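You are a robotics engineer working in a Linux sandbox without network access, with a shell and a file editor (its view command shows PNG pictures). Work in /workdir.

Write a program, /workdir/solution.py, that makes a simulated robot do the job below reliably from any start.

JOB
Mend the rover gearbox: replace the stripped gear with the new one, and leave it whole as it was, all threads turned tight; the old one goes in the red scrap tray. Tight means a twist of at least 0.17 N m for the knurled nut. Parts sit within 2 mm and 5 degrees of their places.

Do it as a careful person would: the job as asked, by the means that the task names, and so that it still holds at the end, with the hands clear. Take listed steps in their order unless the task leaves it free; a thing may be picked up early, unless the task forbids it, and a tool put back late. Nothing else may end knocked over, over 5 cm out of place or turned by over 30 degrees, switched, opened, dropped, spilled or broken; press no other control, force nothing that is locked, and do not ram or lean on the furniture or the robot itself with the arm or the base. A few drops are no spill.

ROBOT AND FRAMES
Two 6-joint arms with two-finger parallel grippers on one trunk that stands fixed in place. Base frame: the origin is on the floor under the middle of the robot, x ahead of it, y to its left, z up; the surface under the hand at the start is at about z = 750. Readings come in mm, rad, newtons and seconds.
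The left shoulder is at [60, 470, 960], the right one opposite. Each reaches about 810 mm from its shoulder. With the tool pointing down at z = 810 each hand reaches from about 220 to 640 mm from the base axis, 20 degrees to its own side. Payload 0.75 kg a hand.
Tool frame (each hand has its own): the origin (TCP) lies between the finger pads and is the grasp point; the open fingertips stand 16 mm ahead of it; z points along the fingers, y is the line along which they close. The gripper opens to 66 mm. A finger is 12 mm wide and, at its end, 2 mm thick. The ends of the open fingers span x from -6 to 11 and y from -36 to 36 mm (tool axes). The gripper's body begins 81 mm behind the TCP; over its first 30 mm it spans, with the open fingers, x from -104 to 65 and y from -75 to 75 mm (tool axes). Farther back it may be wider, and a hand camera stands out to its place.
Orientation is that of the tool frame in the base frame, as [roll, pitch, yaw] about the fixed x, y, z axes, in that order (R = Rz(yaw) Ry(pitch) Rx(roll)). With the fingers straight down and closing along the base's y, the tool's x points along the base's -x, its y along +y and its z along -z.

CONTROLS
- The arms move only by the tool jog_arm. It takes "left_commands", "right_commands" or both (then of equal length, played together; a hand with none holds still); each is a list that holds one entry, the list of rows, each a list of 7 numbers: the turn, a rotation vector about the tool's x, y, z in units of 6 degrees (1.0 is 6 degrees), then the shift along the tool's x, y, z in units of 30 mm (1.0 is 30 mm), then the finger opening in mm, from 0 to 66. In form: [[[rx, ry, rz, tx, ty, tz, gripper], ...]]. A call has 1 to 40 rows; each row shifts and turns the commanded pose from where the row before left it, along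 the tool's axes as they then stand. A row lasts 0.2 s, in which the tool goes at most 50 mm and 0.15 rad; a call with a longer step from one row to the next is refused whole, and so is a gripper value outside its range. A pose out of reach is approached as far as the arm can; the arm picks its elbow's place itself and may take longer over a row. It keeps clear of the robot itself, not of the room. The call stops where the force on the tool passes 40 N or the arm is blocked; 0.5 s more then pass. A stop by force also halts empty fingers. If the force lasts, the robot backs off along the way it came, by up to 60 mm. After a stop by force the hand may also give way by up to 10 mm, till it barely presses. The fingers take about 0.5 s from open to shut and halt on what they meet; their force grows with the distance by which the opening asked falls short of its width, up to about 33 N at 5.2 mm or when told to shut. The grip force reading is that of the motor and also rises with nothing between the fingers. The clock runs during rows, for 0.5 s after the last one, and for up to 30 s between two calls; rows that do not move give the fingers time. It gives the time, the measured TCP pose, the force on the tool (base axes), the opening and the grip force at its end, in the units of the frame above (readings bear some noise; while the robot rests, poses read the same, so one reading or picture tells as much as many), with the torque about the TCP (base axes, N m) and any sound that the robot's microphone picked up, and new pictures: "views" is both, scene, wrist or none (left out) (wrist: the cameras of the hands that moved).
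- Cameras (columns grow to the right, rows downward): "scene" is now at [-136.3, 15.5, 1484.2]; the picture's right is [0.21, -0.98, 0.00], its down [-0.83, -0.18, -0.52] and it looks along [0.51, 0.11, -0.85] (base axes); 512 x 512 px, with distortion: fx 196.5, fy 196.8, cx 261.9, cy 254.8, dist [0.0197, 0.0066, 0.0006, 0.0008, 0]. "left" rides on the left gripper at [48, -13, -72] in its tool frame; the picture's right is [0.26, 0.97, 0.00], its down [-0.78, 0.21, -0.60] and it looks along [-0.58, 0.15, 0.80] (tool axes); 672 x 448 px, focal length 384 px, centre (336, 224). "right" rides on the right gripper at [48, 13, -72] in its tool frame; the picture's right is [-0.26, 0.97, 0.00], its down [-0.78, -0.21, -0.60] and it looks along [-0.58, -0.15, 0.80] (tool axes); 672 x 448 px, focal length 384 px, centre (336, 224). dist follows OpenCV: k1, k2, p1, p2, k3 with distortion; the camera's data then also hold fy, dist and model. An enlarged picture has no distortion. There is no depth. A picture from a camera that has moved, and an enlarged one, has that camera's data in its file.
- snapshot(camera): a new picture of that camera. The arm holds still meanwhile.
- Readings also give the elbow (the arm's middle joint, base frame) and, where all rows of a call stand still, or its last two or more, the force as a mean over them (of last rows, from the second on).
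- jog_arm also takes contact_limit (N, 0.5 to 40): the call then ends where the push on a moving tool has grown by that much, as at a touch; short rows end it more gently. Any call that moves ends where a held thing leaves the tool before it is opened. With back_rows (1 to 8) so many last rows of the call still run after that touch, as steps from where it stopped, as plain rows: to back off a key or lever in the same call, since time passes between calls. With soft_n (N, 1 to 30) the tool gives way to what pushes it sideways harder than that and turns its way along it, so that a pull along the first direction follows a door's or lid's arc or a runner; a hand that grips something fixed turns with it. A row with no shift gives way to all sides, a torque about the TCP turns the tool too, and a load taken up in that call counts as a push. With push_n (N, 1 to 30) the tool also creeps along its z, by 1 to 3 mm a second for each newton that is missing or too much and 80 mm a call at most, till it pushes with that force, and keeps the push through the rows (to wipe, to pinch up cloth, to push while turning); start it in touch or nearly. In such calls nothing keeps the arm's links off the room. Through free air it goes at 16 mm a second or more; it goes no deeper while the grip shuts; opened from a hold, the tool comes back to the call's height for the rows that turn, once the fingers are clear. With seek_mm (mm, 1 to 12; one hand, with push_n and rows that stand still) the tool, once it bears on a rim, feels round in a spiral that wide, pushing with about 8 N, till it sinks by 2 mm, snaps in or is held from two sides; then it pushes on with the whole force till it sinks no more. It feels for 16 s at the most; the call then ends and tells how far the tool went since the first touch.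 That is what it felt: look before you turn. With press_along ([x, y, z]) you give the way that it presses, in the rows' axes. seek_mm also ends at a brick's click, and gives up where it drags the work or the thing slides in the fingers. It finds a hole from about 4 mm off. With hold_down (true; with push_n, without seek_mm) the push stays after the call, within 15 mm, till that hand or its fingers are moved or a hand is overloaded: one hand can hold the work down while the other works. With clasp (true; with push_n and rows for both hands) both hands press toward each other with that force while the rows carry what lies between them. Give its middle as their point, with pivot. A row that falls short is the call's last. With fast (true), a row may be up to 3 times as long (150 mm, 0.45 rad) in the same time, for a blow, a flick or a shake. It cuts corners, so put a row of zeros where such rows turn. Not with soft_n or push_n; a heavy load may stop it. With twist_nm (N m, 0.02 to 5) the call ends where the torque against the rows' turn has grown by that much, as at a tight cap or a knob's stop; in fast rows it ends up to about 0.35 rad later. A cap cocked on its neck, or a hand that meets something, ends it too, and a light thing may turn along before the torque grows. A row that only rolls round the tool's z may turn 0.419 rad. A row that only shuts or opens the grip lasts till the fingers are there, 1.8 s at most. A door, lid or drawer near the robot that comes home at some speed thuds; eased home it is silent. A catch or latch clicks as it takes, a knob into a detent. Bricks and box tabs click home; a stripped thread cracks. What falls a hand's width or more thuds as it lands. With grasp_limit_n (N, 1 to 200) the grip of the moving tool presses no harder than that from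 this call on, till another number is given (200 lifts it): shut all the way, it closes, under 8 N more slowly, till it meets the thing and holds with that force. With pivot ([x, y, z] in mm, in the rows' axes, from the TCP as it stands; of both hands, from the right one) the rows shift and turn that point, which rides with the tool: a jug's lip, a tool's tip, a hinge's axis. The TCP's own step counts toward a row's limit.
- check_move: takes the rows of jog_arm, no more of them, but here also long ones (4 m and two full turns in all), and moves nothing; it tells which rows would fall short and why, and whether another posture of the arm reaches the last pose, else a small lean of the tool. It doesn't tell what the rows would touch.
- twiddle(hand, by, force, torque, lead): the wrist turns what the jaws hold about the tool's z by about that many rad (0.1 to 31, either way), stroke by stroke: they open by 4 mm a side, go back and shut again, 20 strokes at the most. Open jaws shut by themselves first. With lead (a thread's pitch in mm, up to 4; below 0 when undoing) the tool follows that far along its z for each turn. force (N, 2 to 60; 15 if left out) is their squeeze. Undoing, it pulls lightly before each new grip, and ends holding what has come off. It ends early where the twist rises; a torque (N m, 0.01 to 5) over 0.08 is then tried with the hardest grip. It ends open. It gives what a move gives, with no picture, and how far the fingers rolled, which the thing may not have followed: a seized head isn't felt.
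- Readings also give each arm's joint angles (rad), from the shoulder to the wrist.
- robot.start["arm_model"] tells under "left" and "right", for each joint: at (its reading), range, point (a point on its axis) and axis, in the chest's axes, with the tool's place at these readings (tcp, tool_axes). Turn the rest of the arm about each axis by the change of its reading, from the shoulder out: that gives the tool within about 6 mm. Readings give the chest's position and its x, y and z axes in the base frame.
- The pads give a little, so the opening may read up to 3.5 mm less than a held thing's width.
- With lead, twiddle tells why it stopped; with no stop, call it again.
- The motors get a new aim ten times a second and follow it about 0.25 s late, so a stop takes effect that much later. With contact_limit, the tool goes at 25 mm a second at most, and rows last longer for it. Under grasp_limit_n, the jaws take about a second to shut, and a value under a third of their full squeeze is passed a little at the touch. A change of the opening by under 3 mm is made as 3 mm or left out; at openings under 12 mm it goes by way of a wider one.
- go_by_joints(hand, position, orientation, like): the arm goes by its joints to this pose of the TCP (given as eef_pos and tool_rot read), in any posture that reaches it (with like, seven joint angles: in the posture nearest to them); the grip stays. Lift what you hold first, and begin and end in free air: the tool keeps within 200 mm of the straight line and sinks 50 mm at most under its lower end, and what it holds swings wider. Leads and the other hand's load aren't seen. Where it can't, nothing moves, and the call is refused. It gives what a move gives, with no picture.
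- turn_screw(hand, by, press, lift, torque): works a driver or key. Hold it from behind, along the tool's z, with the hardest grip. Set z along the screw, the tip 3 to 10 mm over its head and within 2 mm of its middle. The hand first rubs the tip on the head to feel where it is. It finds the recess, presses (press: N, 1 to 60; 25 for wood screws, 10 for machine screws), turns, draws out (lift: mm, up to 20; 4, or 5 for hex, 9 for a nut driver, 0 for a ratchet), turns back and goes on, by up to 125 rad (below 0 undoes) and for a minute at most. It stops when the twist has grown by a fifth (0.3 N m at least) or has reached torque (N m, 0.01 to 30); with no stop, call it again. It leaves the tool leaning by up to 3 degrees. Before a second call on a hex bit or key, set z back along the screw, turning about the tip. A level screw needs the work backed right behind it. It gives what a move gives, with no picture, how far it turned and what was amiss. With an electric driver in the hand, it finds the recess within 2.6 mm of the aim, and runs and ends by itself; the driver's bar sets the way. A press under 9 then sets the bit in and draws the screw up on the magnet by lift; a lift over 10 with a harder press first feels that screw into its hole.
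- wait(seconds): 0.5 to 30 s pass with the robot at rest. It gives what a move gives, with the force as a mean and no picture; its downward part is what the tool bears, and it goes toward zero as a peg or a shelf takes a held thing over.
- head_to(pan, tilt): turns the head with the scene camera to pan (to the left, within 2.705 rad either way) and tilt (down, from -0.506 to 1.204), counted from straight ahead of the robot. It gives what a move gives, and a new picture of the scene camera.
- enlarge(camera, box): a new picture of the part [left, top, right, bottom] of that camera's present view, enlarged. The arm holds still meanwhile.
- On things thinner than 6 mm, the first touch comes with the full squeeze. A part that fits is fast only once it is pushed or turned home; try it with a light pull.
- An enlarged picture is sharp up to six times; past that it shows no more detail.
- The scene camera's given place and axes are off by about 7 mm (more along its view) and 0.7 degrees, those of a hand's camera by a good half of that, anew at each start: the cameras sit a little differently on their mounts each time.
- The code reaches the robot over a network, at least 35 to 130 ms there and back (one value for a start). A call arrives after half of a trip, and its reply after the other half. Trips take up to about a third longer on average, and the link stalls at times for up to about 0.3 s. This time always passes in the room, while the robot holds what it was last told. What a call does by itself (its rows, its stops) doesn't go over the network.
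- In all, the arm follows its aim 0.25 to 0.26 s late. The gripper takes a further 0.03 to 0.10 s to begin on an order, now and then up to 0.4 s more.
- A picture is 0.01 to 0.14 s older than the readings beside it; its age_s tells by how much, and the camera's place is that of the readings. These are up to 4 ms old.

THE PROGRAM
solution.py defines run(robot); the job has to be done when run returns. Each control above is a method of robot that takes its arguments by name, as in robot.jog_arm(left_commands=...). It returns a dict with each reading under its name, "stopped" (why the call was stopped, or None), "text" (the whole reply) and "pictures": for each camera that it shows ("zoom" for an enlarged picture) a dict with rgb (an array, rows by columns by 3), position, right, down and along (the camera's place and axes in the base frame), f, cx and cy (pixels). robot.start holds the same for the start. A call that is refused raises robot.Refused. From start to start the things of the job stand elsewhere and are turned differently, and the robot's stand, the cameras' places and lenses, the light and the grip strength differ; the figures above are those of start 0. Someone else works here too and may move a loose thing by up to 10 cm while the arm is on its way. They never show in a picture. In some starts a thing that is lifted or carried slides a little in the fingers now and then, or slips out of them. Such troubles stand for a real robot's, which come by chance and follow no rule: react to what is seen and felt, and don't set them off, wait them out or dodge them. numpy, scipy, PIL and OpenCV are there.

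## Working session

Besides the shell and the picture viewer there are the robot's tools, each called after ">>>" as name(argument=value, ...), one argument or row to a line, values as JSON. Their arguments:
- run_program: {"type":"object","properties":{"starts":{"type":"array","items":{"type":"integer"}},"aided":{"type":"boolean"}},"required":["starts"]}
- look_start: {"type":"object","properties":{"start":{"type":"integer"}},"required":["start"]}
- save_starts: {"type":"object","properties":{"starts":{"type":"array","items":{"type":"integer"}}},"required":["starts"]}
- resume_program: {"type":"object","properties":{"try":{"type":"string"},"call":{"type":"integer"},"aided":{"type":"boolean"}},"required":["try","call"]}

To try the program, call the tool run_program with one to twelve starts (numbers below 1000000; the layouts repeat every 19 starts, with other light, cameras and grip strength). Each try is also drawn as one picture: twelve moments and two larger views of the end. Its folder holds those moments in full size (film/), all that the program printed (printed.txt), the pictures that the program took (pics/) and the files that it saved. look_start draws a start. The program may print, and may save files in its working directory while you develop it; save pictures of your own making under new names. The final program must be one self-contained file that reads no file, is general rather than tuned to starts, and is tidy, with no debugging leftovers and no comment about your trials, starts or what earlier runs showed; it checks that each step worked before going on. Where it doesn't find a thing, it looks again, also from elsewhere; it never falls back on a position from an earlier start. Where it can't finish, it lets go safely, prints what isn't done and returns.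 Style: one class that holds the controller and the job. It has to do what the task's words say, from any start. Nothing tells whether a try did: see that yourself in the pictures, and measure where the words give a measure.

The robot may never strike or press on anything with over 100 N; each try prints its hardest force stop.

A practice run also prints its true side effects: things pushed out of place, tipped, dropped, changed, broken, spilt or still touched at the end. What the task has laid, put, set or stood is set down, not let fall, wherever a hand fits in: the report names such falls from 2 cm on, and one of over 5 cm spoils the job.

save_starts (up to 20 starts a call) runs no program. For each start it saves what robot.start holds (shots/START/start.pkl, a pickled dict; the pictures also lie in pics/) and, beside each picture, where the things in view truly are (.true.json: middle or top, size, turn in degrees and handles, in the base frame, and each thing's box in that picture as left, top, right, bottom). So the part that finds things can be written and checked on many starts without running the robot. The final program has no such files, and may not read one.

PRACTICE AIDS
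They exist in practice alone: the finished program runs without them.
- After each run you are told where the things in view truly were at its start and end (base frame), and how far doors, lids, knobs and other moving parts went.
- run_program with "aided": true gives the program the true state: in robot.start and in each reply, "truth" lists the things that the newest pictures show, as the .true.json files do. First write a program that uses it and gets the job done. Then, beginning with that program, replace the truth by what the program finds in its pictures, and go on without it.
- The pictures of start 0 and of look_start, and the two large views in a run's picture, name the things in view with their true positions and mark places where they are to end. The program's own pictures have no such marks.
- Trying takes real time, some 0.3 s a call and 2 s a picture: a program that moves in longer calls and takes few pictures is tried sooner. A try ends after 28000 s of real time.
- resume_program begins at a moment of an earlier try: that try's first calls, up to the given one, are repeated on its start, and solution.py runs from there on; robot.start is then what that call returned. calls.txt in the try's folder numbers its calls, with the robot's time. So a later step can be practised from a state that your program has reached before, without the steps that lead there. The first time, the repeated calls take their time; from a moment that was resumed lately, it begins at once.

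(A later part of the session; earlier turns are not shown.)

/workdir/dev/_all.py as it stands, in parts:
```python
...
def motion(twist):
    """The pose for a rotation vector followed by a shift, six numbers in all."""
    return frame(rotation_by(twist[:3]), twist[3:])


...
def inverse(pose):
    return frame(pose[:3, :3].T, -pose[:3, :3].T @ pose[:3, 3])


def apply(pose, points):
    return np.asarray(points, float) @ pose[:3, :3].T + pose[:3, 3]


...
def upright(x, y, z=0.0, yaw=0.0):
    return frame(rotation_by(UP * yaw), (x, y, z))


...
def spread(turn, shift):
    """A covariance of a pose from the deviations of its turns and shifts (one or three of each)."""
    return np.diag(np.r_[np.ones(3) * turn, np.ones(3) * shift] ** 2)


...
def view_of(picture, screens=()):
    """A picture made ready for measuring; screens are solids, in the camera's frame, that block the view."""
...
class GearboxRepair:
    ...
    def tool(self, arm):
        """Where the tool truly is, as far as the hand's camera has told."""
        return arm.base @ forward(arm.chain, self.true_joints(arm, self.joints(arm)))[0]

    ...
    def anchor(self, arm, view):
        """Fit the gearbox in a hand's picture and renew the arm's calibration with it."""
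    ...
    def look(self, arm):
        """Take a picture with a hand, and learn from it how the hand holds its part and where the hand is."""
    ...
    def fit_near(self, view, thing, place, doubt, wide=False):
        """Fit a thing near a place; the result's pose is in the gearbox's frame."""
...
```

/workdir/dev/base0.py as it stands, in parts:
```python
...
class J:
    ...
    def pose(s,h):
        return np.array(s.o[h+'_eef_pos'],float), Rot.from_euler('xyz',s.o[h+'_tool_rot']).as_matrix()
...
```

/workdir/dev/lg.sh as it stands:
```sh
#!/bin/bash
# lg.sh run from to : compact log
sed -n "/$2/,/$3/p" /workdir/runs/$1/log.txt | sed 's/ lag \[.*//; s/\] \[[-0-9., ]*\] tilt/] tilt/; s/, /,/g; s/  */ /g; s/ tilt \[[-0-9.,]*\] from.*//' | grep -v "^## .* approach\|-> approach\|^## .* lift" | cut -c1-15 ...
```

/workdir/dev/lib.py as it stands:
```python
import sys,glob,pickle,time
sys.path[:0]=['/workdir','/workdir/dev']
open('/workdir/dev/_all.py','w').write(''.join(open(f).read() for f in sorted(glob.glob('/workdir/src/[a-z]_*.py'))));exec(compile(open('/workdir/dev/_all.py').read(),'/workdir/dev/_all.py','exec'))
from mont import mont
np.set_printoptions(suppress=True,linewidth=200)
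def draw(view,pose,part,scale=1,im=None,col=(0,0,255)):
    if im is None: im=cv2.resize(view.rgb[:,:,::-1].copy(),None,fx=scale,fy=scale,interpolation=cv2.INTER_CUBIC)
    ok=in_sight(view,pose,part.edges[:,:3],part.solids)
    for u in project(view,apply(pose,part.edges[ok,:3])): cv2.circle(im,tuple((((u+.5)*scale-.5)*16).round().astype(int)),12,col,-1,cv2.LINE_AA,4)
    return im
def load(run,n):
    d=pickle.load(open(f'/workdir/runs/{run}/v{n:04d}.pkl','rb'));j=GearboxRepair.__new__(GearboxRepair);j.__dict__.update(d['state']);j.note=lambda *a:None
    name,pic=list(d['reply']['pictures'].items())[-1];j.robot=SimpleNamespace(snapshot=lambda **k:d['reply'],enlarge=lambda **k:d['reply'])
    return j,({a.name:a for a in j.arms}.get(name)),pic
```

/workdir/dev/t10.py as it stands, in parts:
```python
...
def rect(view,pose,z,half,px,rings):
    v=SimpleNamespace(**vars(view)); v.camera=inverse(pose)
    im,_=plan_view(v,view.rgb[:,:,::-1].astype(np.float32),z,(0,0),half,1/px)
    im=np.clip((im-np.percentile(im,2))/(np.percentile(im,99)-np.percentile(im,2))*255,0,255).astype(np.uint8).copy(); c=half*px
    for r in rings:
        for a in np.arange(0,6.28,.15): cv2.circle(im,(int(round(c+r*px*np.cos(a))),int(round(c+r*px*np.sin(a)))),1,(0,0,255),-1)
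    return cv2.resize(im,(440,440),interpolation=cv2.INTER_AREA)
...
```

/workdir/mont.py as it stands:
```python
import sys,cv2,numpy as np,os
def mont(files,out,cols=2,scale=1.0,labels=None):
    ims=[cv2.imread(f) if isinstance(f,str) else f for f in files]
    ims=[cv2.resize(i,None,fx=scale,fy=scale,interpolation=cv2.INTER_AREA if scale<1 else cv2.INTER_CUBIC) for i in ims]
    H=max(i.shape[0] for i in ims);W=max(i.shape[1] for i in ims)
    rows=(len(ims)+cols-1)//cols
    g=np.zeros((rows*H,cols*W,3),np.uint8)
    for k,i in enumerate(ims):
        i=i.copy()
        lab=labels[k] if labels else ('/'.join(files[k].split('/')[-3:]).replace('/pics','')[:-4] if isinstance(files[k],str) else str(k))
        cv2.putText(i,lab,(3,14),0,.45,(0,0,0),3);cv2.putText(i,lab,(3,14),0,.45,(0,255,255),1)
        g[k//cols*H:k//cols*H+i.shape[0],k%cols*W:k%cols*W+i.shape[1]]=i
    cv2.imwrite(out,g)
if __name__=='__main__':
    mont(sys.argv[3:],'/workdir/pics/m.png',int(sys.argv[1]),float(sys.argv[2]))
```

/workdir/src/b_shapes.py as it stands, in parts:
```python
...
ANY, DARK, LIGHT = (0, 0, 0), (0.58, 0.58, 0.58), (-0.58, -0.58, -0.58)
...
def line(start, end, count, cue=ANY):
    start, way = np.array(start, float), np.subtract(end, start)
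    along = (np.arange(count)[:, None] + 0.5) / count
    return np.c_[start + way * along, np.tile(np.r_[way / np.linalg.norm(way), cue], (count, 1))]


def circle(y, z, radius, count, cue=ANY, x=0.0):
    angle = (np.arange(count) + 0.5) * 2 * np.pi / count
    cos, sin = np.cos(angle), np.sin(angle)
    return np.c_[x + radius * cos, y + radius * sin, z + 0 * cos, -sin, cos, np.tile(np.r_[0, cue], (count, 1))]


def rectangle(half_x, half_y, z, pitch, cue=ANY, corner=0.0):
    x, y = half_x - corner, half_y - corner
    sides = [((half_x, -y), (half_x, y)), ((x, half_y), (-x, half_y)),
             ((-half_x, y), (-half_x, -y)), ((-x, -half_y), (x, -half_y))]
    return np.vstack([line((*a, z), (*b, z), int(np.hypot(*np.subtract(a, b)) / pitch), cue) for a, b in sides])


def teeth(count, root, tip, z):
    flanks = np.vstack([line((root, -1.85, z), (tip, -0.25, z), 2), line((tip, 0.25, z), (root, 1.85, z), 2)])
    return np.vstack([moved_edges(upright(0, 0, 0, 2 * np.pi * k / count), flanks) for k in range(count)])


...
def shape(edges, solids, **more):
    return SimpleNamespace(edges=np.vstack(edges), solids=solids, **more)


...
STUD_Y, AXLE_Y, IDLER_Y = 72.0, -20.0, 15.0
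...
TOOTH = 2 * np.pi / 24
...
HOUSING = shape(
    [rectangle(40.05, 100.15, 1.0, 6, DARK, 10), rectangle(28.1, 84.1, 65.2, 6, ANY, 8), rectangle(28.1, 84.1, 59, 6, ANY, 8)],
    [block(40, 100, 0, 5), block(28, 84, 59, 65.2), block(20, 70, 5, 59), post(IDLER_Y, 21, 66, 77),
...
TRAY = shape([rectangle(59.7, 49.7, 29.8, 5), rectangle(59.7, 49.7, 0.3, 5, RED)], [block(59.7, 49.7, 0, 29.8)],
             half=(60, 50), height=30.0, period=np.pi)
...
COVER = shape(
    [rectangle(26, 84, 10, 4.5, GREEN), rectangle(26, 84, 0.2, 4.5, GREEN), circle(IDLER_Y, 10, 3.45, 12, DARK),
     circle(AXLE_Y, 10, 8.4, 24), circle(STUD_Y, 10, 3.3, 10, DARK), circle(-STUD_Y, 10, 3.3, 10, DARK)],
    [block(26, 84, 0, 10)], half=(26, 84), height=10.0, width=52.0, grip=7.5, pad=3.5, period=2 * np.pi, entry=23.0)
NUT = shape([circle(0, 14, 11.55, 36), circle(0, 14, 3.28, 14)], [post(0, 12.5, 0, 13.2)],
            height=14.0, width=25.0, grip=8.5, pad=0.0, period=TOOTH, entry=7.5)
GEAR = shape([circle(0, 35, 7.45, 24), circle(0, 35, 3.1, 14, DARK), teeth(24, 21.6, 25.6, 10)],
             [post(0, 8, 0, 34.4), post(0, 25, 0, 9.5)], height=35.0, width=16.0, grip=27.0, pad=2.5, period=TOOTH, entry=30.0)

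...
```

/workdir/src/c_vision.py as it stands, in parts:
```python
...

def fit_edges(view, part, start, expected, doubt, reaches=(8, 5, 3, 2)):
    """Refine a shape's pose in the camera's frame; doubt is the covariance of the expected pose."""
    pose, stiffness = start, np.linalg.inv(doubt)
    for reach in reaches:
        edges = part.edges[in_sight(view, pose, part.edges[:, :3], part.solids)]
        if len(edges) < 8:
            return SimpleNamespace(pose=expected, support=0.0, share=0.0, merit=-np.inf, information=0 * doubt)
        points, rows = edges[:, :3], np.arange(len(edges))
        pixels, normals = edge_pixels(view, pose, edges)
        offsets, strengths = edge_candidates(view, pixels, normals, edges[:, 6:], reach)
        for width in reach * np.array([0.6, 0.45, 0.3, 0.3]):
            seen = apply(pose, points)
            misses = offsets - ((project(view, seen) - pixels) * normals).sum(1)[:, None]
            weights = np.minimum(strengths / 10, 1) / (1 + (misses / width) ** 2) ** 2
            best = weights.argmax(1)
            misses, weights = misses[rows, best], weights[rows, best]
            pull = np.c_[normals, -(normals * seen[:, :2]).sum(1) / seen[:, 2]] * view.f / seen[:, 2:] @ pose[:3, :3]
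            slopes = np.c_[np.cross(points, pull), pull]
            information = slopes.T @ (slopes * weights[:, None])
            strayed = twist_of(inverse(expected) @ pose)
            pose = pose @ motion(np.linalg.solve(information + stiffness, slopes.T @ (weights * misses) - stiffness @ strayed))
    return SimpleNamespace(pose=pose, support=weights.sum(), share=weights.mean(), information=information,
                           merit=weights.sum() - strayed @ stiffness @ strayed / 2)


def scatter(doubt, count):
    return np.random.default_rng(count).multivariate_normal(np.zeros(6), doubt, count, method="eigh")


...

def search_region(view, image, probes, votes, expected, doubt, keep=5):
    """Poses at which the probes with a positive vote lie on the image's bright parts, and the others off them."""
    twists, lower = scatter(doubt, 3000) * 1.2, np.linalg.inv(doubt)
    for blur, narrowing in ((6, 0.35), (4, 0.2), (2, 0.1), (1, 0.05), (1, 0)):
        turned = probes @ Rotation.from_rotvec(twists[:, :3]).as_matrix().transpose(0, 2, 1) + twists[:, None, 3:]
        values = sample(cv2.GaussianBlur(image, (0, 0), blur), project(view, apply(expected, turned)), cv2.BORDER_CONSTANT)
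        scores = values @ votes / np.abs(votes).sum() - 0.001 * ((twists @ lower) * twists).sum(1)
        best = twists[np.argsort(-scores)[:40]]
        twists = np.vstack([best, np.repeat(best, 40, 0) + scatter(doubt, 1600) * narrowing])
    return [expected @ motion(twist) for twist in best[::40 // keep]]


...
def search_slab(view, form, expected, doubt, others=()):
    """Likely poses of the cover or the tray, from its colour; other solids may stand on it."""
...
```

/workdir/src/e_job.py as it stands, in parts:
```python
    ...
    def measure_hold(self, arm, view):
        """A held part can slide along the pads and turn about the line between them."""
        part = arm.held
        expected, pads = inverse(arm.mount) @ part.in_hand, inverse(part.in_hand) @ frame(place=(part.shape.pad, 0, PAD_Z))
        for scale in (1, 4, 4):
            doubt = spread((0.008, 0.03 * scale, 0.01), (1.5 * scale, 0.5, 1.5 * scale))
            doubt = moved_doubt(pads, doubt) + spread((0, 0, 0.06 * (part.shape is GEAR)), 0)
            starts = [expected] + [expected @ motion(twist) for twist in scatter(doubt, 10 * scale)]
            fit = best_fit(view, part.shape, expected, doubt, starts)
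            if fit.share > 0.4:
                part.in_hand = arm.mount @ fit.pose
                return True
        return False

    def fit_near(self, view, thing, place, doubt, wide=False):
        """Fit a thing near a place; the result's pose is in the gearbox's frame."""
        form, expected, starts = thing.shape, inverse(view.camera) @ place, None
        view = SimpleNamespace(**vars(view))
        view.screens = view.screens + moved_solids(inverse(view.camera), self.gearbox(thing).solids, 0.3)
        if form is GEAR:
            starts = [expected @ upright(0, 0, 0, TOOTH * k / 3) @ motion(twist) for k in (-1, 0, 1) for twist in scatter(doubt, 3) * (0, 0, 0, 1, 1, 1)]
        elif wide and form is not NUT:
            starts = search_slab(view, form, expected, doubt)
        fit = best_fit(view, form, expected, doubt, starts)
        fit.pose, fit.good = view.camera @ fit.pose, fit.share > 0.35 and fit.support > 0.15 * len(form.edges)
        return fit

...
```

View /workdir/pics/m.png

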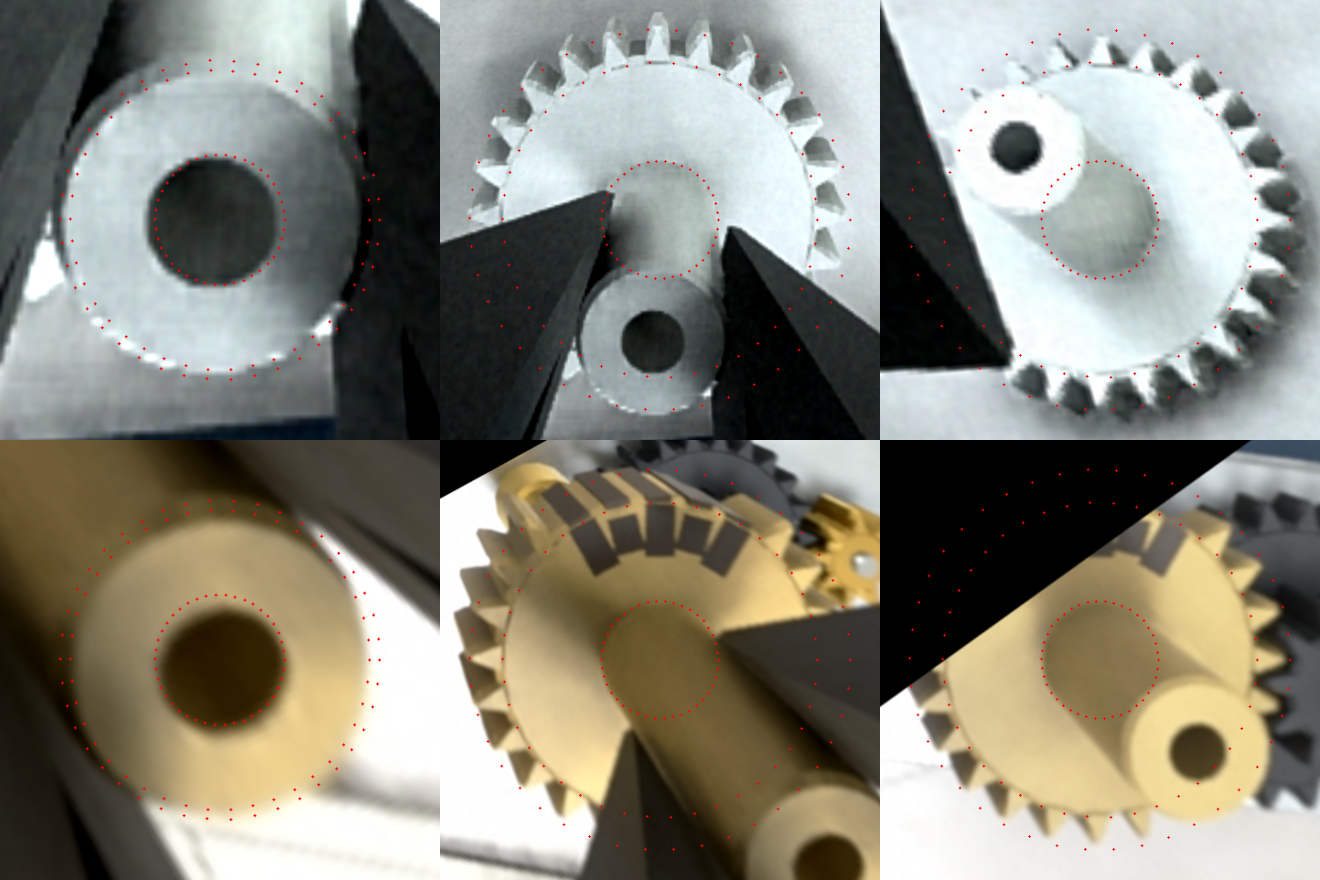

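```bash
cd /workdir/dev; cat > t11.py <<'E'
from lib import *
from t10 import rect
ims=[]
for n in (142,144,146):
    j,a,pic=load('014_start3',n); view=view_of(pic); j.anchor(a,view); cam=inverse(a.sights[-1].camera)
    for y,z,rs in ((72,106.5,(2.4,)),(72,89.2,(7,)),(15,97,(2.5,)),(-20,97,(2.5,)),(-20,77,(9,)),(-72,106.5,(2.4,))):
        ims.append(cv2.resize(rect(view,cam@upright(0,y),z,11,20,rs),(220,220),interpolation=cv2.INTER_AREA))
mont(ims,'/workdir/pics/m.png',6,1,['']*18)
E
sed -i 's/,1,(0,0,255),-1)/,2,(0,0,255),-1)/; s/np.arange(0,6.28,.15)/np.arange(0,6.28,.3)/' t10.py; python3 t11.py
```

```text
(no output)
```

View /workdir/pics/m.png

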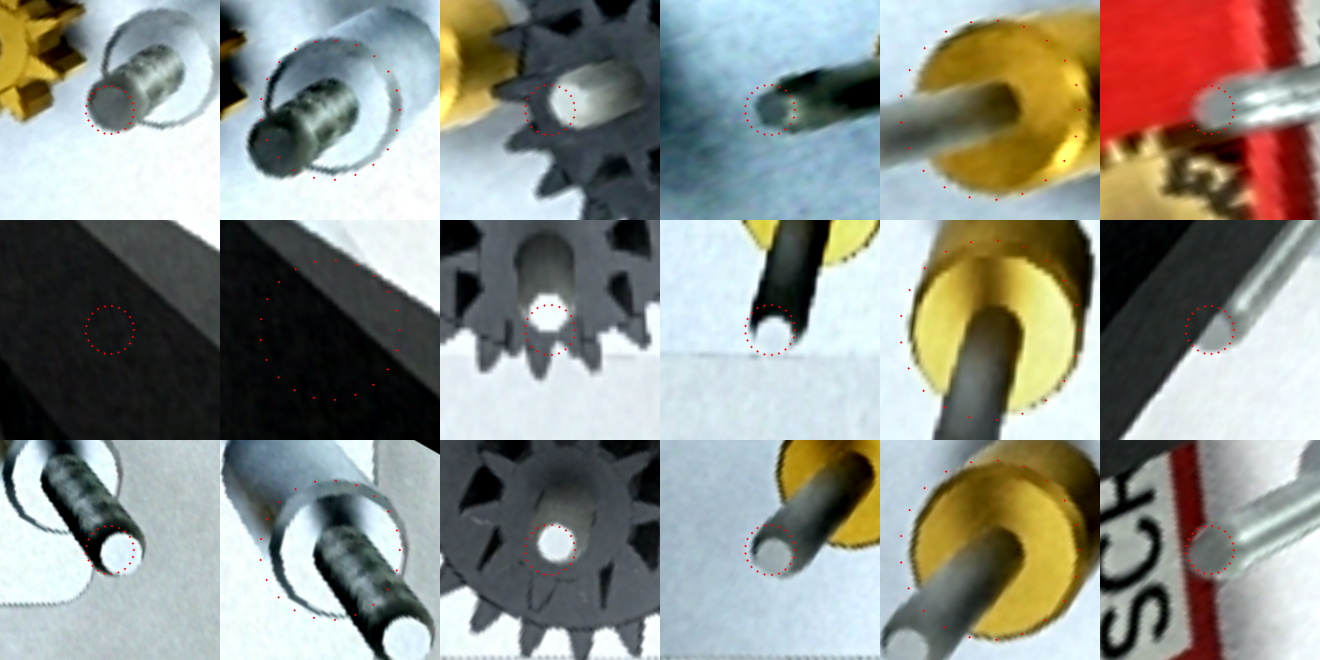

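```bash
cd /workdir; cat > dev/ed.py <<'E'
def sub(path, old, new):
    path='/workdir/src/'+path; s=open(path).read(); assert s.count(old)==1,(path,old,s.count(old)); open(path,'w').write(s.replace(old,new))
def swap(path, start, end, new):
    path='/workdir/src/'+path; s=open(path).read(); a=s.index(start); b=s.index(end,a+1) if end else len(s); open(path,'w').write(s[:a]+new+s[b:])
E
cd dev; python3 - <<'E'
from ed import *
sub('b_shapes.py','''line((root, -1.85, z), (tip, -0.25, z), 2), line((tip, 0.25, z), (root, 1.85, z), 2)''','''line((root, -1.7, z), (tip, -0.3, z), 2), line((tip, 0.3, z), (root, 1.7, z), 2)''')
sub('b_shapes.py','''[circle(0, 35, 7.45, 24), circle(0, 35, 3.1, 14, DARK), teeth(24, 21.6, 25.6, 10)]''','''[circle(0, 35, 7.45, 28), circle(0, 35, 3.25, 18, DARK), circle(0, 10, 21.4, 48), teeth(24, 21.5, 25.2, 10)]''')
sub('b_shapes.py','period=TOOTH, entry=30.0','period=TOOTH, entry=20.0')
sub('b_shapes.py','''rectangle(28.1, 84.1, 59, 6, ANY, 8)],''','''rectangle(28.1, 84.1, 59, 6, ANY, 8),
     circle(AXLE_Y, 77, 8.2, 20), circle(AXLE_Y, 97, 1.9, 10), circle(IDLER_Y, 95, 1.9, 10)]
    + [circle(y, z, radius, count) for y in (STUD_Y, -STUD_Y) for z, radius, count in ((89.2, 6.2, 16), (106.5, 2.2, 10))],''')
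E
cat >> lib.py <<'E'
def load2(run,n):
    j,a,pic=load(run,n)
    for t in j.things: t.shape=dict(nut=NUT,cover=COVER,gear=GEAR,tray=TRAY)[t.name.split()[-1]]
    return j,a,pic
def truth(j,thing):
    T=j.now.get('truth') or []; T=T['things'] if isinstance(T,dict) else T
    name={'old gear':'stripped gear','cover':'gearbox cover'}.get(thing.name,'knurled nut' if thing.shape is NUT else thing.name)
    c=np.round(inverse(j.base)[:2,3]/50-(.4,.9))*50+(20,45)
    return [np.array(t['centre'])-(*c,750+thing.shape.height/2) for t in T if t['name']==name]
E
cat > t12.py <<'E'
from lib import *
import glob
_bf=best_fit;F=[]
def best_fit(*a,**k): f=_bf(*a,**k);F.append(f);return f
for run in ('014_start3','014_start17','015_start3'):
  for f in sorted(glob.glob(f'/workdir/runs/{run}/v*.pkl'))[:52]:
    n=int(f[-8:-4]); j,a,pic=load2(run,n)
    if a is None or j.cover.state=='seated' or (a.held and a.held.shape is not GEAR): continue
    t0=j.tool(a)[:3,3]; v=j.look(a); s=f'{run[4:]} {n} anchor {v.anchored} {F[-1].support:.0f} {F[-1].share:.2f} {(j.tool(a)[:3,3]-t0).round(1)}'
    if a.held:
        p=a.held; s+=f' held {F[-2].share:.2f} {apply(p.in_hand,(0,0,27)).round(1)} err {[((j.tool(a)@p.in_hand)[:3,3]-t).round(1) for t in truth(j,p)]}'
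    else:
        for p in (j.old_gear,j.new_gear):
            if p.state in('loose','seated') and truth(j,p):
                f=j.fit_near(v,p,p.pose,spread((.008,.008,.1),(4,4,3)))
                if f.support>10: s+=f' {p.name} {f.support:.0f} {f.share:.2f} err {(f.pose[:3,3]-truth(j,p)[0]).round(1)}'
    print(s)
E
python3 t12.py
```

```text
Traceback (most recent call last):
  File "/workdir/dev/t12.py", line 9, in <module>
    t0=j.tool(a)[:3,3]; v=j.look(a); s=f'{run[4:]} {n} anchor {v.anchored} {F[-1].support:.0f} {F[-1].share:.2f} {(j.tool(a)[:3,3]-t0).round(1)}'
                                                                            ~^^^^
IndexError: list index out of range
```

```bash
cd /workdir/dev; sed -i 's/^for run in/import lib; lib.best_fit=best_fit\nfor run in/' t12.py; python3 t12.py | sed 's/array//g; s/  */ /g'
```

```text
start3 117 anchor False 25 0.95 [0. 0. 0.] new gear 39 0.26 err [-2.8 -1. 1.3]
start3 122 anchor False 21 0.42 [0. 0. 0.] old gear 30 0.25 err [-3.1 -3. 2.8]
start3 125 anchor False 28 0.42 [0. 0. 0.] old gear 39 0.23 err [-2.4 -3. 0.6]
start3 131 anchor False 20 0.48 [0. 0. 0.] held 0.40 [ 1.6 -0.1 8.2] err [([-1.7, -2.4, -0.8])]
start3 133 anchor False 0 0.00 [0. 0. 0.] held 0.35 [ 1.4 -0.2 8.5] err [([-5.2, -3.1, 4.1])]
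start3 138 anchor False 0 0.00 [0. 0. 0.] old gear 69 0.50 err [-7. -4. 4.5]
start3 142 anchor True 102 0.47 [-0.4 -0.1 -0.1] old gear 27 0.16 err [-4.9 -2.3 2.1] new gear 66 0.45 err [2.6 2. 5.3]
start3 144 anchor True 71 0.51 [-0.9 0.2 -0.5] new gear 22 0.66 err [ 0.7 -0.5 3.6]
start3 146 anchor True 64 0.39 [ 0.1 -0.2 -0.1]
start3 148 anchor True 35 0.51 [ 0.6 0.5 -0.4] new gear 71 0.37 err [-1.1 -0.9 3.5]
start3 150 anchor False 23 0.76 [0. 0. 0.] new gear 33 0.19 err [-0.9 -0.8 -0.8]
start3 158 anchor False 0 0.00 [0. 0. 0.] held 0.60 [ 0.4 -0. 12.3] err [([-1.3, -2.1, 1.7])]
start3 160 anchor True 35 0.58 [-0.3 -0.2 0.4] held 0.48 [ 0.5 -0.1 12.1] err [([0. , 0.5, 1.6])]
start3 163 anchor True 31 0.57 [-0. 0. 0.4] held 0.50 [ 0.5 -0.1 12.2] err [([-0.5, 0.4, 1. ])]
start3 171 anchor True 32 0.55 [0.1 0.2 0.3] held 0.49 [ 0.5 -0.1 12.1] err [([-0.8, 0.1, 0.9])]
start3 173 anchor True 34 0.61 [0.1 0.1 0.4] held 0.47 [ 1.2 -0.2 11.4] err [([-2. , 1.4, 3.5])]
start3 182 anchor True 32 0.50 [0.2 0.4 0.2] held 0.47 [ 0.6 -0.2 11.8] err [([-0.6, 0.2, 2.7])]
start3 184 anchor False 29 0.49 [0. 0. 0.] held 0.51 [ 0.5 -0.1 12. ] err [([-0.8, -0.5, 1. ])]
start3 195 anchor True 32 0.54 [0.1 0.4 0.1] held 0.45 [ 0.6 -0.2 11.8] err [([-1.2, 0.1, 2.5])]
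start3 197 anchor True 30 0.54 [-0.1 0.3 0.2] held 0.44 [ 0.6 -0.2 11.8] err [([-0.2, -0.8, 2.7])]
start3 208 anchor True 33 0.58 [0. 0.1 0.3] held 0.44 [ 1.2 -0.2 11.3] err [([-1.7, 1.5, 2.5])]
start3 210 anchor False 29 0.57 [0. 0. 0.] held 0.45 [ 0.5 -0.1 12. ] err [([-1. , -0.2, 1.6])]
start3 222 anchor True 34 0.57 [0.3 0.3 0.3] held 0.44 [ 1.1 -0.2 11.3] err [([-1.9, 0.9, 2.8])]
start3 224 anchor False 30 0.55 [0. 0. 0.] held 0.44 [ 1.2 -0.3 11.1] err [([-1.4, 0.8, 2.5])]
start3 236 anchor True 33 0.51 [0.2 0.3 0.3] held 0.44 [ 1.2 -0.2 11.3] err [([-2.4, 1. , 2.5])]
start17 122 anchor True 33 0.98 [-1.1 0.5 -0.8] new gear 44 0.34 err [0.5 5.8 2.6]
start17 127 anchor True 55 0.57 [-0.4 0.1 -0.5] old gear 64 0.33 err [-2.2 0.4 0.3]
start17 130 anchor True 43 0.47 [-0.2 0.3 -0.1] old gear 88 0.52 err [-1.5 0.4 -0.4]
start17 135 anchor True 46 0.58 [ 0. 0.3 -0.1] held 0.49 [ 2.4 -0. 9. ] err [([-1.4, 1.1, -2.2])]
start17 137 anchor False 0 0.00 [0. 0. 0.] held 0.53 [ 3. -0.1 8. ] err [([-1.5, -1.5, 0.4])]
start17 145 anchor False 0 0.00 [0. 0. 0.] old gear 58 0.35 err [-1.8 -0.8 0.8]
start3 160 anchor True 32 0.55 [-0.2 -0.1 0.5] held 0.51 [ 0.4 -0. 12.3] err [([-0.2, 0.8, 0.9])]
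start3 163 anchor False 29 0.52 [0. 0. 0.] held 0.49 [ 0.4 -0. 12.3] err [([-0.3, 0.2, 1.1])]
start3 170 anchor True 30 0.51 [-0. 0. 0.6] held 0.51 [ 0.2 -0.1 12. ] err [([-0. , -0.9, 1.1])]
start3 174 anchor True 32 0.56 [0.1 0.1 0.6] held 0.49 [ 0.2 -0.1 12. ] err [([ 0.5, -0.6, 1.4])]
start3 177 anchor False 29 0.55 [0. 0. 0.] held 0.51 [ 0.1 -0. 12.1] err [([-0.8, -0.9, 1.2])]
start3 181 anchor True 31 0.52 [-0. 0.1 0.4] held 0.53 [ 0.1 -0.1 12. ] err [([-0.1, -0.6, 1. ])]
start3 185 anchor True 31 0.55 [ 0.1 -0.1 0.8] held 0.49 [ 0.1 -0.1 11.9] err [([-0. , 0.3, 0.9])]
start3 187 anchor True 31 0.58 [0. 0.1 0.5] held 0.46 [ 0.2 -0.1 11.9] err [([-0.2, -0.4, 1.6])]
start3 193 anchor False 30 0.52 [0. 0. 0.] held 0.54 [ 0.1 -0.1 11.8] err [([ 0.3, -0.4, 1.3])]
start3 197 anchor True 32 0.56 [0.1 0.1 0.5] held 0.48 [ 0.1 -0.1 11.7] err [([-0.4, -0.2, 2.1])]
start3 199 anchor False 30 0.54 [0. 0. 0.] held 0.53 [-0. -0. 12.] err [([0.5, 0.2, 1. ])]
start3 206 anchor False 27 0.50 [0. 0. 0.] held 0.55 [ 0. -0. 11.6] err [([-0.6, -1.1, 0.7])]
```

```bash
cd /workdir/dev; python3 - <<'E'
from ed import *
sub('b_shapes.py','''GEAR = shape([circle(0, 35, 7.45, 28), circle(0, 35, 3.25, 18, DARK), circle(0, 10, 21.4, 48), teeth(24, 21.5, 25.2, 10)],
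''','''HUB = shape([circle(0, 35, 7.45, 28), circle(0, 35, 3.25, 18, DARK)], [])
GEAR = shape([HUB.edges, circle(0, 10, 21.4, 48), teeth(24, 21.5, 25.2, 10)],
''')
swap('c_vision.py','def best_fit','def search_region','''def best_fit(view, part, expected, doubt, starts=None, tries=8):
    """The best of several fits, begun at the given poses or else at poses round the expected one.
    A gear's teeth are too much alike to begin with, so its hub is fitted first."""
    if starts is None:
        middle, near = expected, doubt
        if part is GEAR:
            hub = best_fit(view, HUB, expected, doubt, tries=tries)
            middle, near = hub.pose, np.linalg.inv(np.linalg.inv(doubt) + hub.information / 10)
        starts = [middle] + [middle @ motion(twist) for twist in scatter(near, tries)]
    return max((fit_edges(view, part, start, expected, doubt) for start in starts), key=lambda fit: fit.merit)


''')
sub('c_vision.py','''def fit_edges(view, part, start, expected, doubt, reaches=(8, 5, 3, 2)):''','''def fit_edges(view, part, start, expected, doubt):''')
sub('c_vision.py','for reach in reaches:','for reach in (8, 5, 3, 2):')
sub('e_job.py','''            starts = [expected] + [expected @ motion(twist) for twist in scatter(doubt, 10 * scale)]
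            fit = best_fit(view, part.shape, expected, doubt, starts)
            if fit.share > 0.4:''','''            fit = best_fit(view, part.shape, expected, doubt, tries=20 * scale)
            if fit.share > 0.36:''')
sub('e_job.py','for scale in (1, 4, 4):','for scale in (1, 4):')
swap('e_job.py','''        if form is GEAR:
            starts = [expected @ upright(0, 0, 0, TOOTH''','''        fit.pose, fit.good''','''        if wide and form is not NUT and form is not GEAR:
            starts = search_slab(view, form, expected, doubt)
        fit = best_fit(view, form, expected, doubt, starts, 24 if wide or form is GEAR else 8)
''')
E
time python3 t12.py | sed 's/array//g; s/  */ /g; s/anchor.*\] held/held/; s/anchor[^]]*]//'
```

```text
start3 117  new gear 64 0.45 err [-5.7 -0.5 2.3]
start3 122  old gear 49 0.40 err [-2.2 -1.5 1.6]
start3 125  old gear 63 0.37 err [-1.6 -2.4 0.7]
start3 131 held 0.40 [ 1.6 -0.1 8.2] err [([-1.7, -2.4, -0.8])]
start3 133 held 0.36 [ 1.4 -0.2 8.5] err [([-5.2, -3.1, 4.1])]
start3 138  old gear 69 0.50 err [-7. -4. 4.5]
start3 142  old gear 74 0.43 err [-0.4 3.6 2.5] new gear 66 0.46 err [2.6 2. 5.3]
start3 144  new gear 23 0.67 err [ 0.6 -0.5 3.6]
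start3 146  old gear 12 0.34 err [-0.1 0.2 3. ]
start3 148  new gear 82 0.43 err [-0.2 -1. 1.2]
start3 150  new gear 92 0.54 err [-1. -1.5 1.5]
start3 158 held 0.60 [ 0.4 -0. 12.3] err [([-1.3, -2.1, 1.7])]
start3 160 held 0.49 [ 0.5 -0.1 12.2] err [([0.1, 0.5, 1.4])]
start3 163 held 0.49 [ 0.5 -0.1 12.2] err [([-0.4, 0.4, 0.6])]
start3 171 held 0.48 [ 0.5 -0.1 12.1] err [([-0.8, 0.1, 0.9])]
start3 173 held 0.47 [ 1.2 -0.2 11.4] err [([-2.1, 1.3, 3. ])]
start3 182 held 0.51 [ 0.5 -0.1 12.1] err [([-0.5, 0.2, 2.4])]
start3 184 held 0.51 [ 0.5 -0.1 12.1] err [([-0.7, -0.5, 1. ])]
start3 195 held 0.48 [ 0.4 -0.1 12.1] err [([-1. , 0.1, 1.5])]
start3 197 held 0.50 [ 0.4 -0.1 12.2] err [([-0. , -0.8, 2.2])]
start3 208 held 0.48 [ 0.3 -0. 12.3] err [([-0.6, 0.4, 1. ])]
start3 210 held 0.48 [ 0.3 -0.1 12.3] err [([-0.9, -0.2, 1.3])]
start3 222 held 0.48 [ 0.4 -0.1 12.2] err [([-0.8, -0. , 1.8])]
start3 224 held 0.48 [ 0.4 -0.1 12.1] err [([-0.5, -0. , 1.6])]
start3 236 held 0.47 [ 0.4 -0.1 12.1] err [([-1.3, 0.1, 1.6])]
start17 122  new gear 42 0.32 err [2.6 4.9 3.9]
start17 127  old gear 99 0.52 err [-1.8 1.9 2.2]
start17 130  old gear 90 0.53 err [-1.4 1.1 0.6]
start17 135 held 0.57 [ 2.9 -0.1 8.2] err [([-1.6, -0. , -1.4])]
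start17 137 held 0.52 [ 3. -0.1 8. ] err [([-1.5, -1.5, 0.4])]
start17 145  old gear 93 0.56 err [-1.6 -1.6 1.4]
start3 160 held 0.52 [ 0.4 -0. 12.3] err [([-0.2, 0.8, 0.9])]
start3 163 held 0.50 [ 0.4 -0. 12.4] err [([-0.3, 0.2, 1. ])]
start3 170 held 0.52 [ 0.2 -0.1 12.1] err [([ 0. , -0.9, 0.4])]
start3 174 held 0.44 [ 0.9 -0.2 11.2] err [([-0.3, 0.2, 2.2])]
start3 177 held 0.51 [ 0.1 -0. 12.1] err [([-0.8, -0.9, 1.2])]
start3 181 held 0.54 [ 0.1 -0. 12. ] err [([-0.1, -0.6, 1. ])]
start3 185 held 0.51 [ 0.1 -0. 12. ] err [([0.1, 0.4, 0.2])]
start3 187 held 0.48 [ 0.1 -0. 12. ] err [([-0.1, -0.4, 1.5])]
start3 193 held 0.54 [ 0.1 -0.1 11.8] err [([ 0.3, -0.4, 1.3])]
start3 197 held 0.50 [ 0. -0. 11.9] err [([-0.3, -0.2, 1.8])]
start3 199 held 0.53 [-0. -0. 12.] err [([0.5, 0.2, 1. ])]
start3 206 held 0.56 [ 0. -0. 11.6] err [([-0.6, -1.1, 0.7])]
real	0m18.010s
user	0m19.615s
sys	0m0.224s
```

```bash
cd /workdir; dev/lg.sh 014_start3 "CHECK off_r" "CHECK open" | grep -v "jog[56] \|let_go" | cut -c1-135; echo; dev/lg.sh 014_start17 "CHECK off_r" "CHECK open" | grep "hold\|fit\|truth\|-> l"; dev/lg.sh 014_start17 "let_go..'right" "raised" | grep -A30 "## 14" | head -12;  dev/lg.sh 014_start3 "set_down" "CHECK off_l" | grep -v "jog[56] \|let_go" | head -16
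```

```text
CHECK off_r call 94 t 202.7
95 jog4 l [-109.8,334.3,164.9] miss [-7.9,2.6,-10.1] tilt [-0.3,-0.7] yaw -2.5 gap 44.7 F [0.7,-0.8,-2.3] 0.0
96 jog3 l [-149.2,332.8,250.9] miss [-6.0,4.7,-8.4] tilt [-2.6,1.3] yaw -1.1 gap 65.7 F [0.3,0.1,-1.7] -0.06
## 97 plan ['cover']
## -> ('left',0.0) 0.0 s
## 97 free_spot ['','left','cover',[3.5,0.0,17.5]]
## -> [-116.0,178.0,0.0] 0.1 s
## 97 take ['left','cover',[3.5,0.0,17.5]]
98 jog16 l [0.6,1.1,155.0] miss [0.6,4.6,3.3] tilt [0.1,0.0] yaw -89.0 gap 65.7 F [0.2,1.3,1.0] 0.0
99 sight l OK 69 0.57 [0.23,0.31,0.37] [-1.1,1.7,-2.1] maha 4.3
99 fit cover OK 62 0.62 [0.3,-0.4,89.5] yaw -0.2
 truth [([0.0,0.0,89.0],-91.0,0)]
102 sight l OK 64 0.63 [-0.08,-0.04,0.24] [0.4,-0.3,0.7] maha 1.4
102 fit cover OK 65 0.64 [-0.1,0.1,88.9] yaw -0.2
 truth [([0.0,0.0,89.0],-91.0,0)]
106 jog2 l [-0.4,-3.6,107.4] miss [-0.3,-0.3,1.0] tilt [-0.0,-0.1] yaw -89.7 gap 51.0 F [-0.5,-0.4,5.1] 0.04
108 hold cover OK 64 0.62 grip point [3.77,-0.02,10.14] moved [-0.02,-0.02,-0.81] tilt [0.3,-0.2] turned [-0.2,-0.3,-0.4]
 truth [([-1.0,1.0,116.0],-90.0,1)]
108 sight l -- 0 0.0 [0.0,0.0,0.0] [0.0,0.0,0.0] maha 0.0
## 108 set_down ['left',[-116.0,178.0,0.0]]
109 jog11 l [-115.6,172.4,57.6] miss [0.4,-1.8,0.0] tilt [-0.2,0.1] yaw -89.7 gap 51.0 F [-0.8,-0.2,0.8] 0.05
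110 hold cover OK 64 0.62 grip point [3.65,-0.04,10.17] moved [-0.12,-0.03,0.04] tilt [0.1,-0.1] turned [0.1,0.2,0.0]
 truth [([-111.0,178.0,39.0],-89.0,0)]
110 sight l -- 24 1.0 [-0.3,-0.35,0.2] [2.4,-0.9,1.5] maha 0.7
## 111 lower ['left',[-115.9,174.3,17.7],'']
112 jog2 l [-115.2,173.4,22.3] miss [0.7,-0.9,-0.4] tilt [-0.3,0.0] yaw -89.7 gap 51.0 F [-0.9,-0.8,1.4] 0.04
113 jog2 l [-114.5,173.5,17.9] miss [1.4,-0.9,-0.4] tilt [-0.2,-0.0] yaw -89.6 gap 51.0 F [0.3,-0.6,1.3] 0.01
114 jog2 l [-114.0,172.8,17.9] miss [1.9,-1.5,4.0] tilt [-0.0,-0.2] yaw -89.6 gap 51.0 F [-2.4,1.1,19.1] -0.01
## -> lower 0.2244555589642765
115 jog4 l [-114.1,172.7,16.3] miss [-0.1,-0.1,-1.6] tilt [-0.1,-0.3] yaw -89.6 gap 66.0 F [-0.6,0.6,3.9] -0.07
116 jog4 l [-111.1,170.9,52.9] miss [-4.8,4.3,-8.5] tilt [0.1,-0.4] yaw -89.2 gap 66.0 F [0.2,-0.1,-1.7] -0.02
117 sight l -- 25 0.95 [-0.29,-0.29,0.28] [2.1,-0.7,1.3] maha 0.7
117 fit cover OK 82 0.76 [-113.3,176.3,1.0] yaw 0.3
 truth [([-109.0,179.0,0.0],-89.0,0)]
CHECK open call 117 t 232.1

102 fit cover OK 55 0.56 [0.0,0.0,89.2] yaw -0.0
 truth [([0.0,0.0,89.0],-90.0,0)]
104 fit cover OK 50 0.5 [0.1,0.0,89.2] yaw -0.0
 truth [([0.0,0.0,89.0],-90.0,0)]
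112 hold cover OK 47 0.48 grip point [4.17,0.01,8.49] moved [0.82,0.01,1.66] tilt [-0.3,0.5] turned [0.2,0.0,0.2]
 truth [([0.0,1.0,113.0],-90.0,0)]
114 hold cover OK 48 0.48 grip point [4.85,-0.09,8.4] moved [0.68,-0.1,-0.09] tilt [-0.1,0.4] turned [-0.0,-0.2,-0.2]
 truth [([-77.0,213.0,38.0],-90.0,0)]
## -> lower 2.581326828539858
122 fit cover OK 75 0.72 [-80.5,212.8,1.0] yaw -0.3
 truth [([-80.0,211.0,0.0],-90.0,0)]
## 140 lower ['right',[-0.3,-235.8,26.5],'']
141 jog2 r [0.9,-235.0,37.8] miss [1.2,0.8,3.3] tilt [1.0,1.6] yaw 64.9 gap 14.0 F [-5.8,-3.0,24.8] 0.09
142 jog1 r [1.2,-234.8,37.8] miss [1.6,1.0,4.0] tilt [1.1,1.6] yaw 64.9 gap 14.0 F [-6.7,-3.1,25.8] 0.06
## -> lower 11.337310023039116
## 142 let_go ['right','']
143 jog4 r [-0.0,-236.8,30.7] miss [-1.3,-2.0,-7.1] tilt [0.9,1.4] yaw 64.8 gap 35.3 F [-1.9,0.5,12.2] -0.01
144 jog4 r [-2.3,-239.7,55.9] miss [-9.4,-8.2,-22.0] tilt [0.5,1.1] yaw 64.5 gap 36.0 F [-0.2,-0.2,-2.3] -0.02
145 sight r -- 0 0.0 [0.0,0.0,0.0] [0.0,0.0,0.0] maha 0.0
145 fit old gear -- 26 0.21 [-0.0,-236.0,1.8] yaw 4.7
## raised set_down LookupError('the old gear is not where it was')
## 45 set_down ['left',[-20.0,310.0,0.0]]
46 jog12 l [-16.9,308.5,54.0] miss [1.4,-1.3,-1.6] tilt [-0.3,-0.1] yaw -7.7 gap 23.4 F [0.2,0.6,1.5] 0.02
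47 hold left nut OK 27 0.62 grip point [1.73,-0.03,7.18] moved [0.06,0.01,0.06] tilt [0.5,0.1] turned [-0.0,-0.2,0.0]
 truth [([-11.0,310.0,40.0],-25.0,1),([0.0,-72.0,99.0],-90.0,0)]
47 sight l -- 0 0.0 [0.0,0.0,0.0] [0.0,0.0,0.0] maha 0.0
## 49 lower ['left',[-18.2,309.8,15.7],'']
50 jog2 l [-19.2,309.3,21.5] miss [-1.0,-0.5,-0.5] tilt [-0.4,-0.1] yaw -7.6 gap 23.4 F [-0.1,-0.2,1.4] 0.01
51 jog2 l [-19.9,309.4,16.6] miss [-1.6,-0.4,-0.9] tilt [-0.7,-0.0] yaw -7.4 gap 23.4 F [-1.0,-0.5,1.3] -0.06
52 jog2 l [-19.4,309.3,13.5] miss [-1.2,-0.5,0.9] tilt [-0.5,-0.0] yaw -7.4 gap 23.4 F [-2.0,0.6,6.8] -0.01
53 jog2 l [-19.2,309.2,13.5] miss [-1.0,-0.6,4.0] tilt [-0.5,-0.0] yaw -7.4 gap 23.4 F [-4.6,1.6,14.4] -0.08
## -> lower -2.194386669501016
54 jog4 l [-19.2,316.6,13.1] miss [0.0,7.4,-0.4] tilt [-0.7,-0.0] yaw -6.5 gap 44.5 F [-1.1,5.3,10.5] -0.07
55 jog4 l [-19.3,317.2,48.1] miss [-9.7,1.9,-10.9] tilt [-0.8,-0.0] yaw -6.1 gap 45.4 F [-0.1,0.9,-1.5] -0.05
56 sight l -- 0 0.0 [0.0,0.0,0.0] [0.0,0.0,0.0] maha 0.0
56 fit left nut OK 36 0.73 [-21.9,310.3,-3.5] yaw -134.7
 truth [([-13.0,312.0,0.0],-25.0,0),([0.0,-72.0,99.0],-90.0,0)]
```

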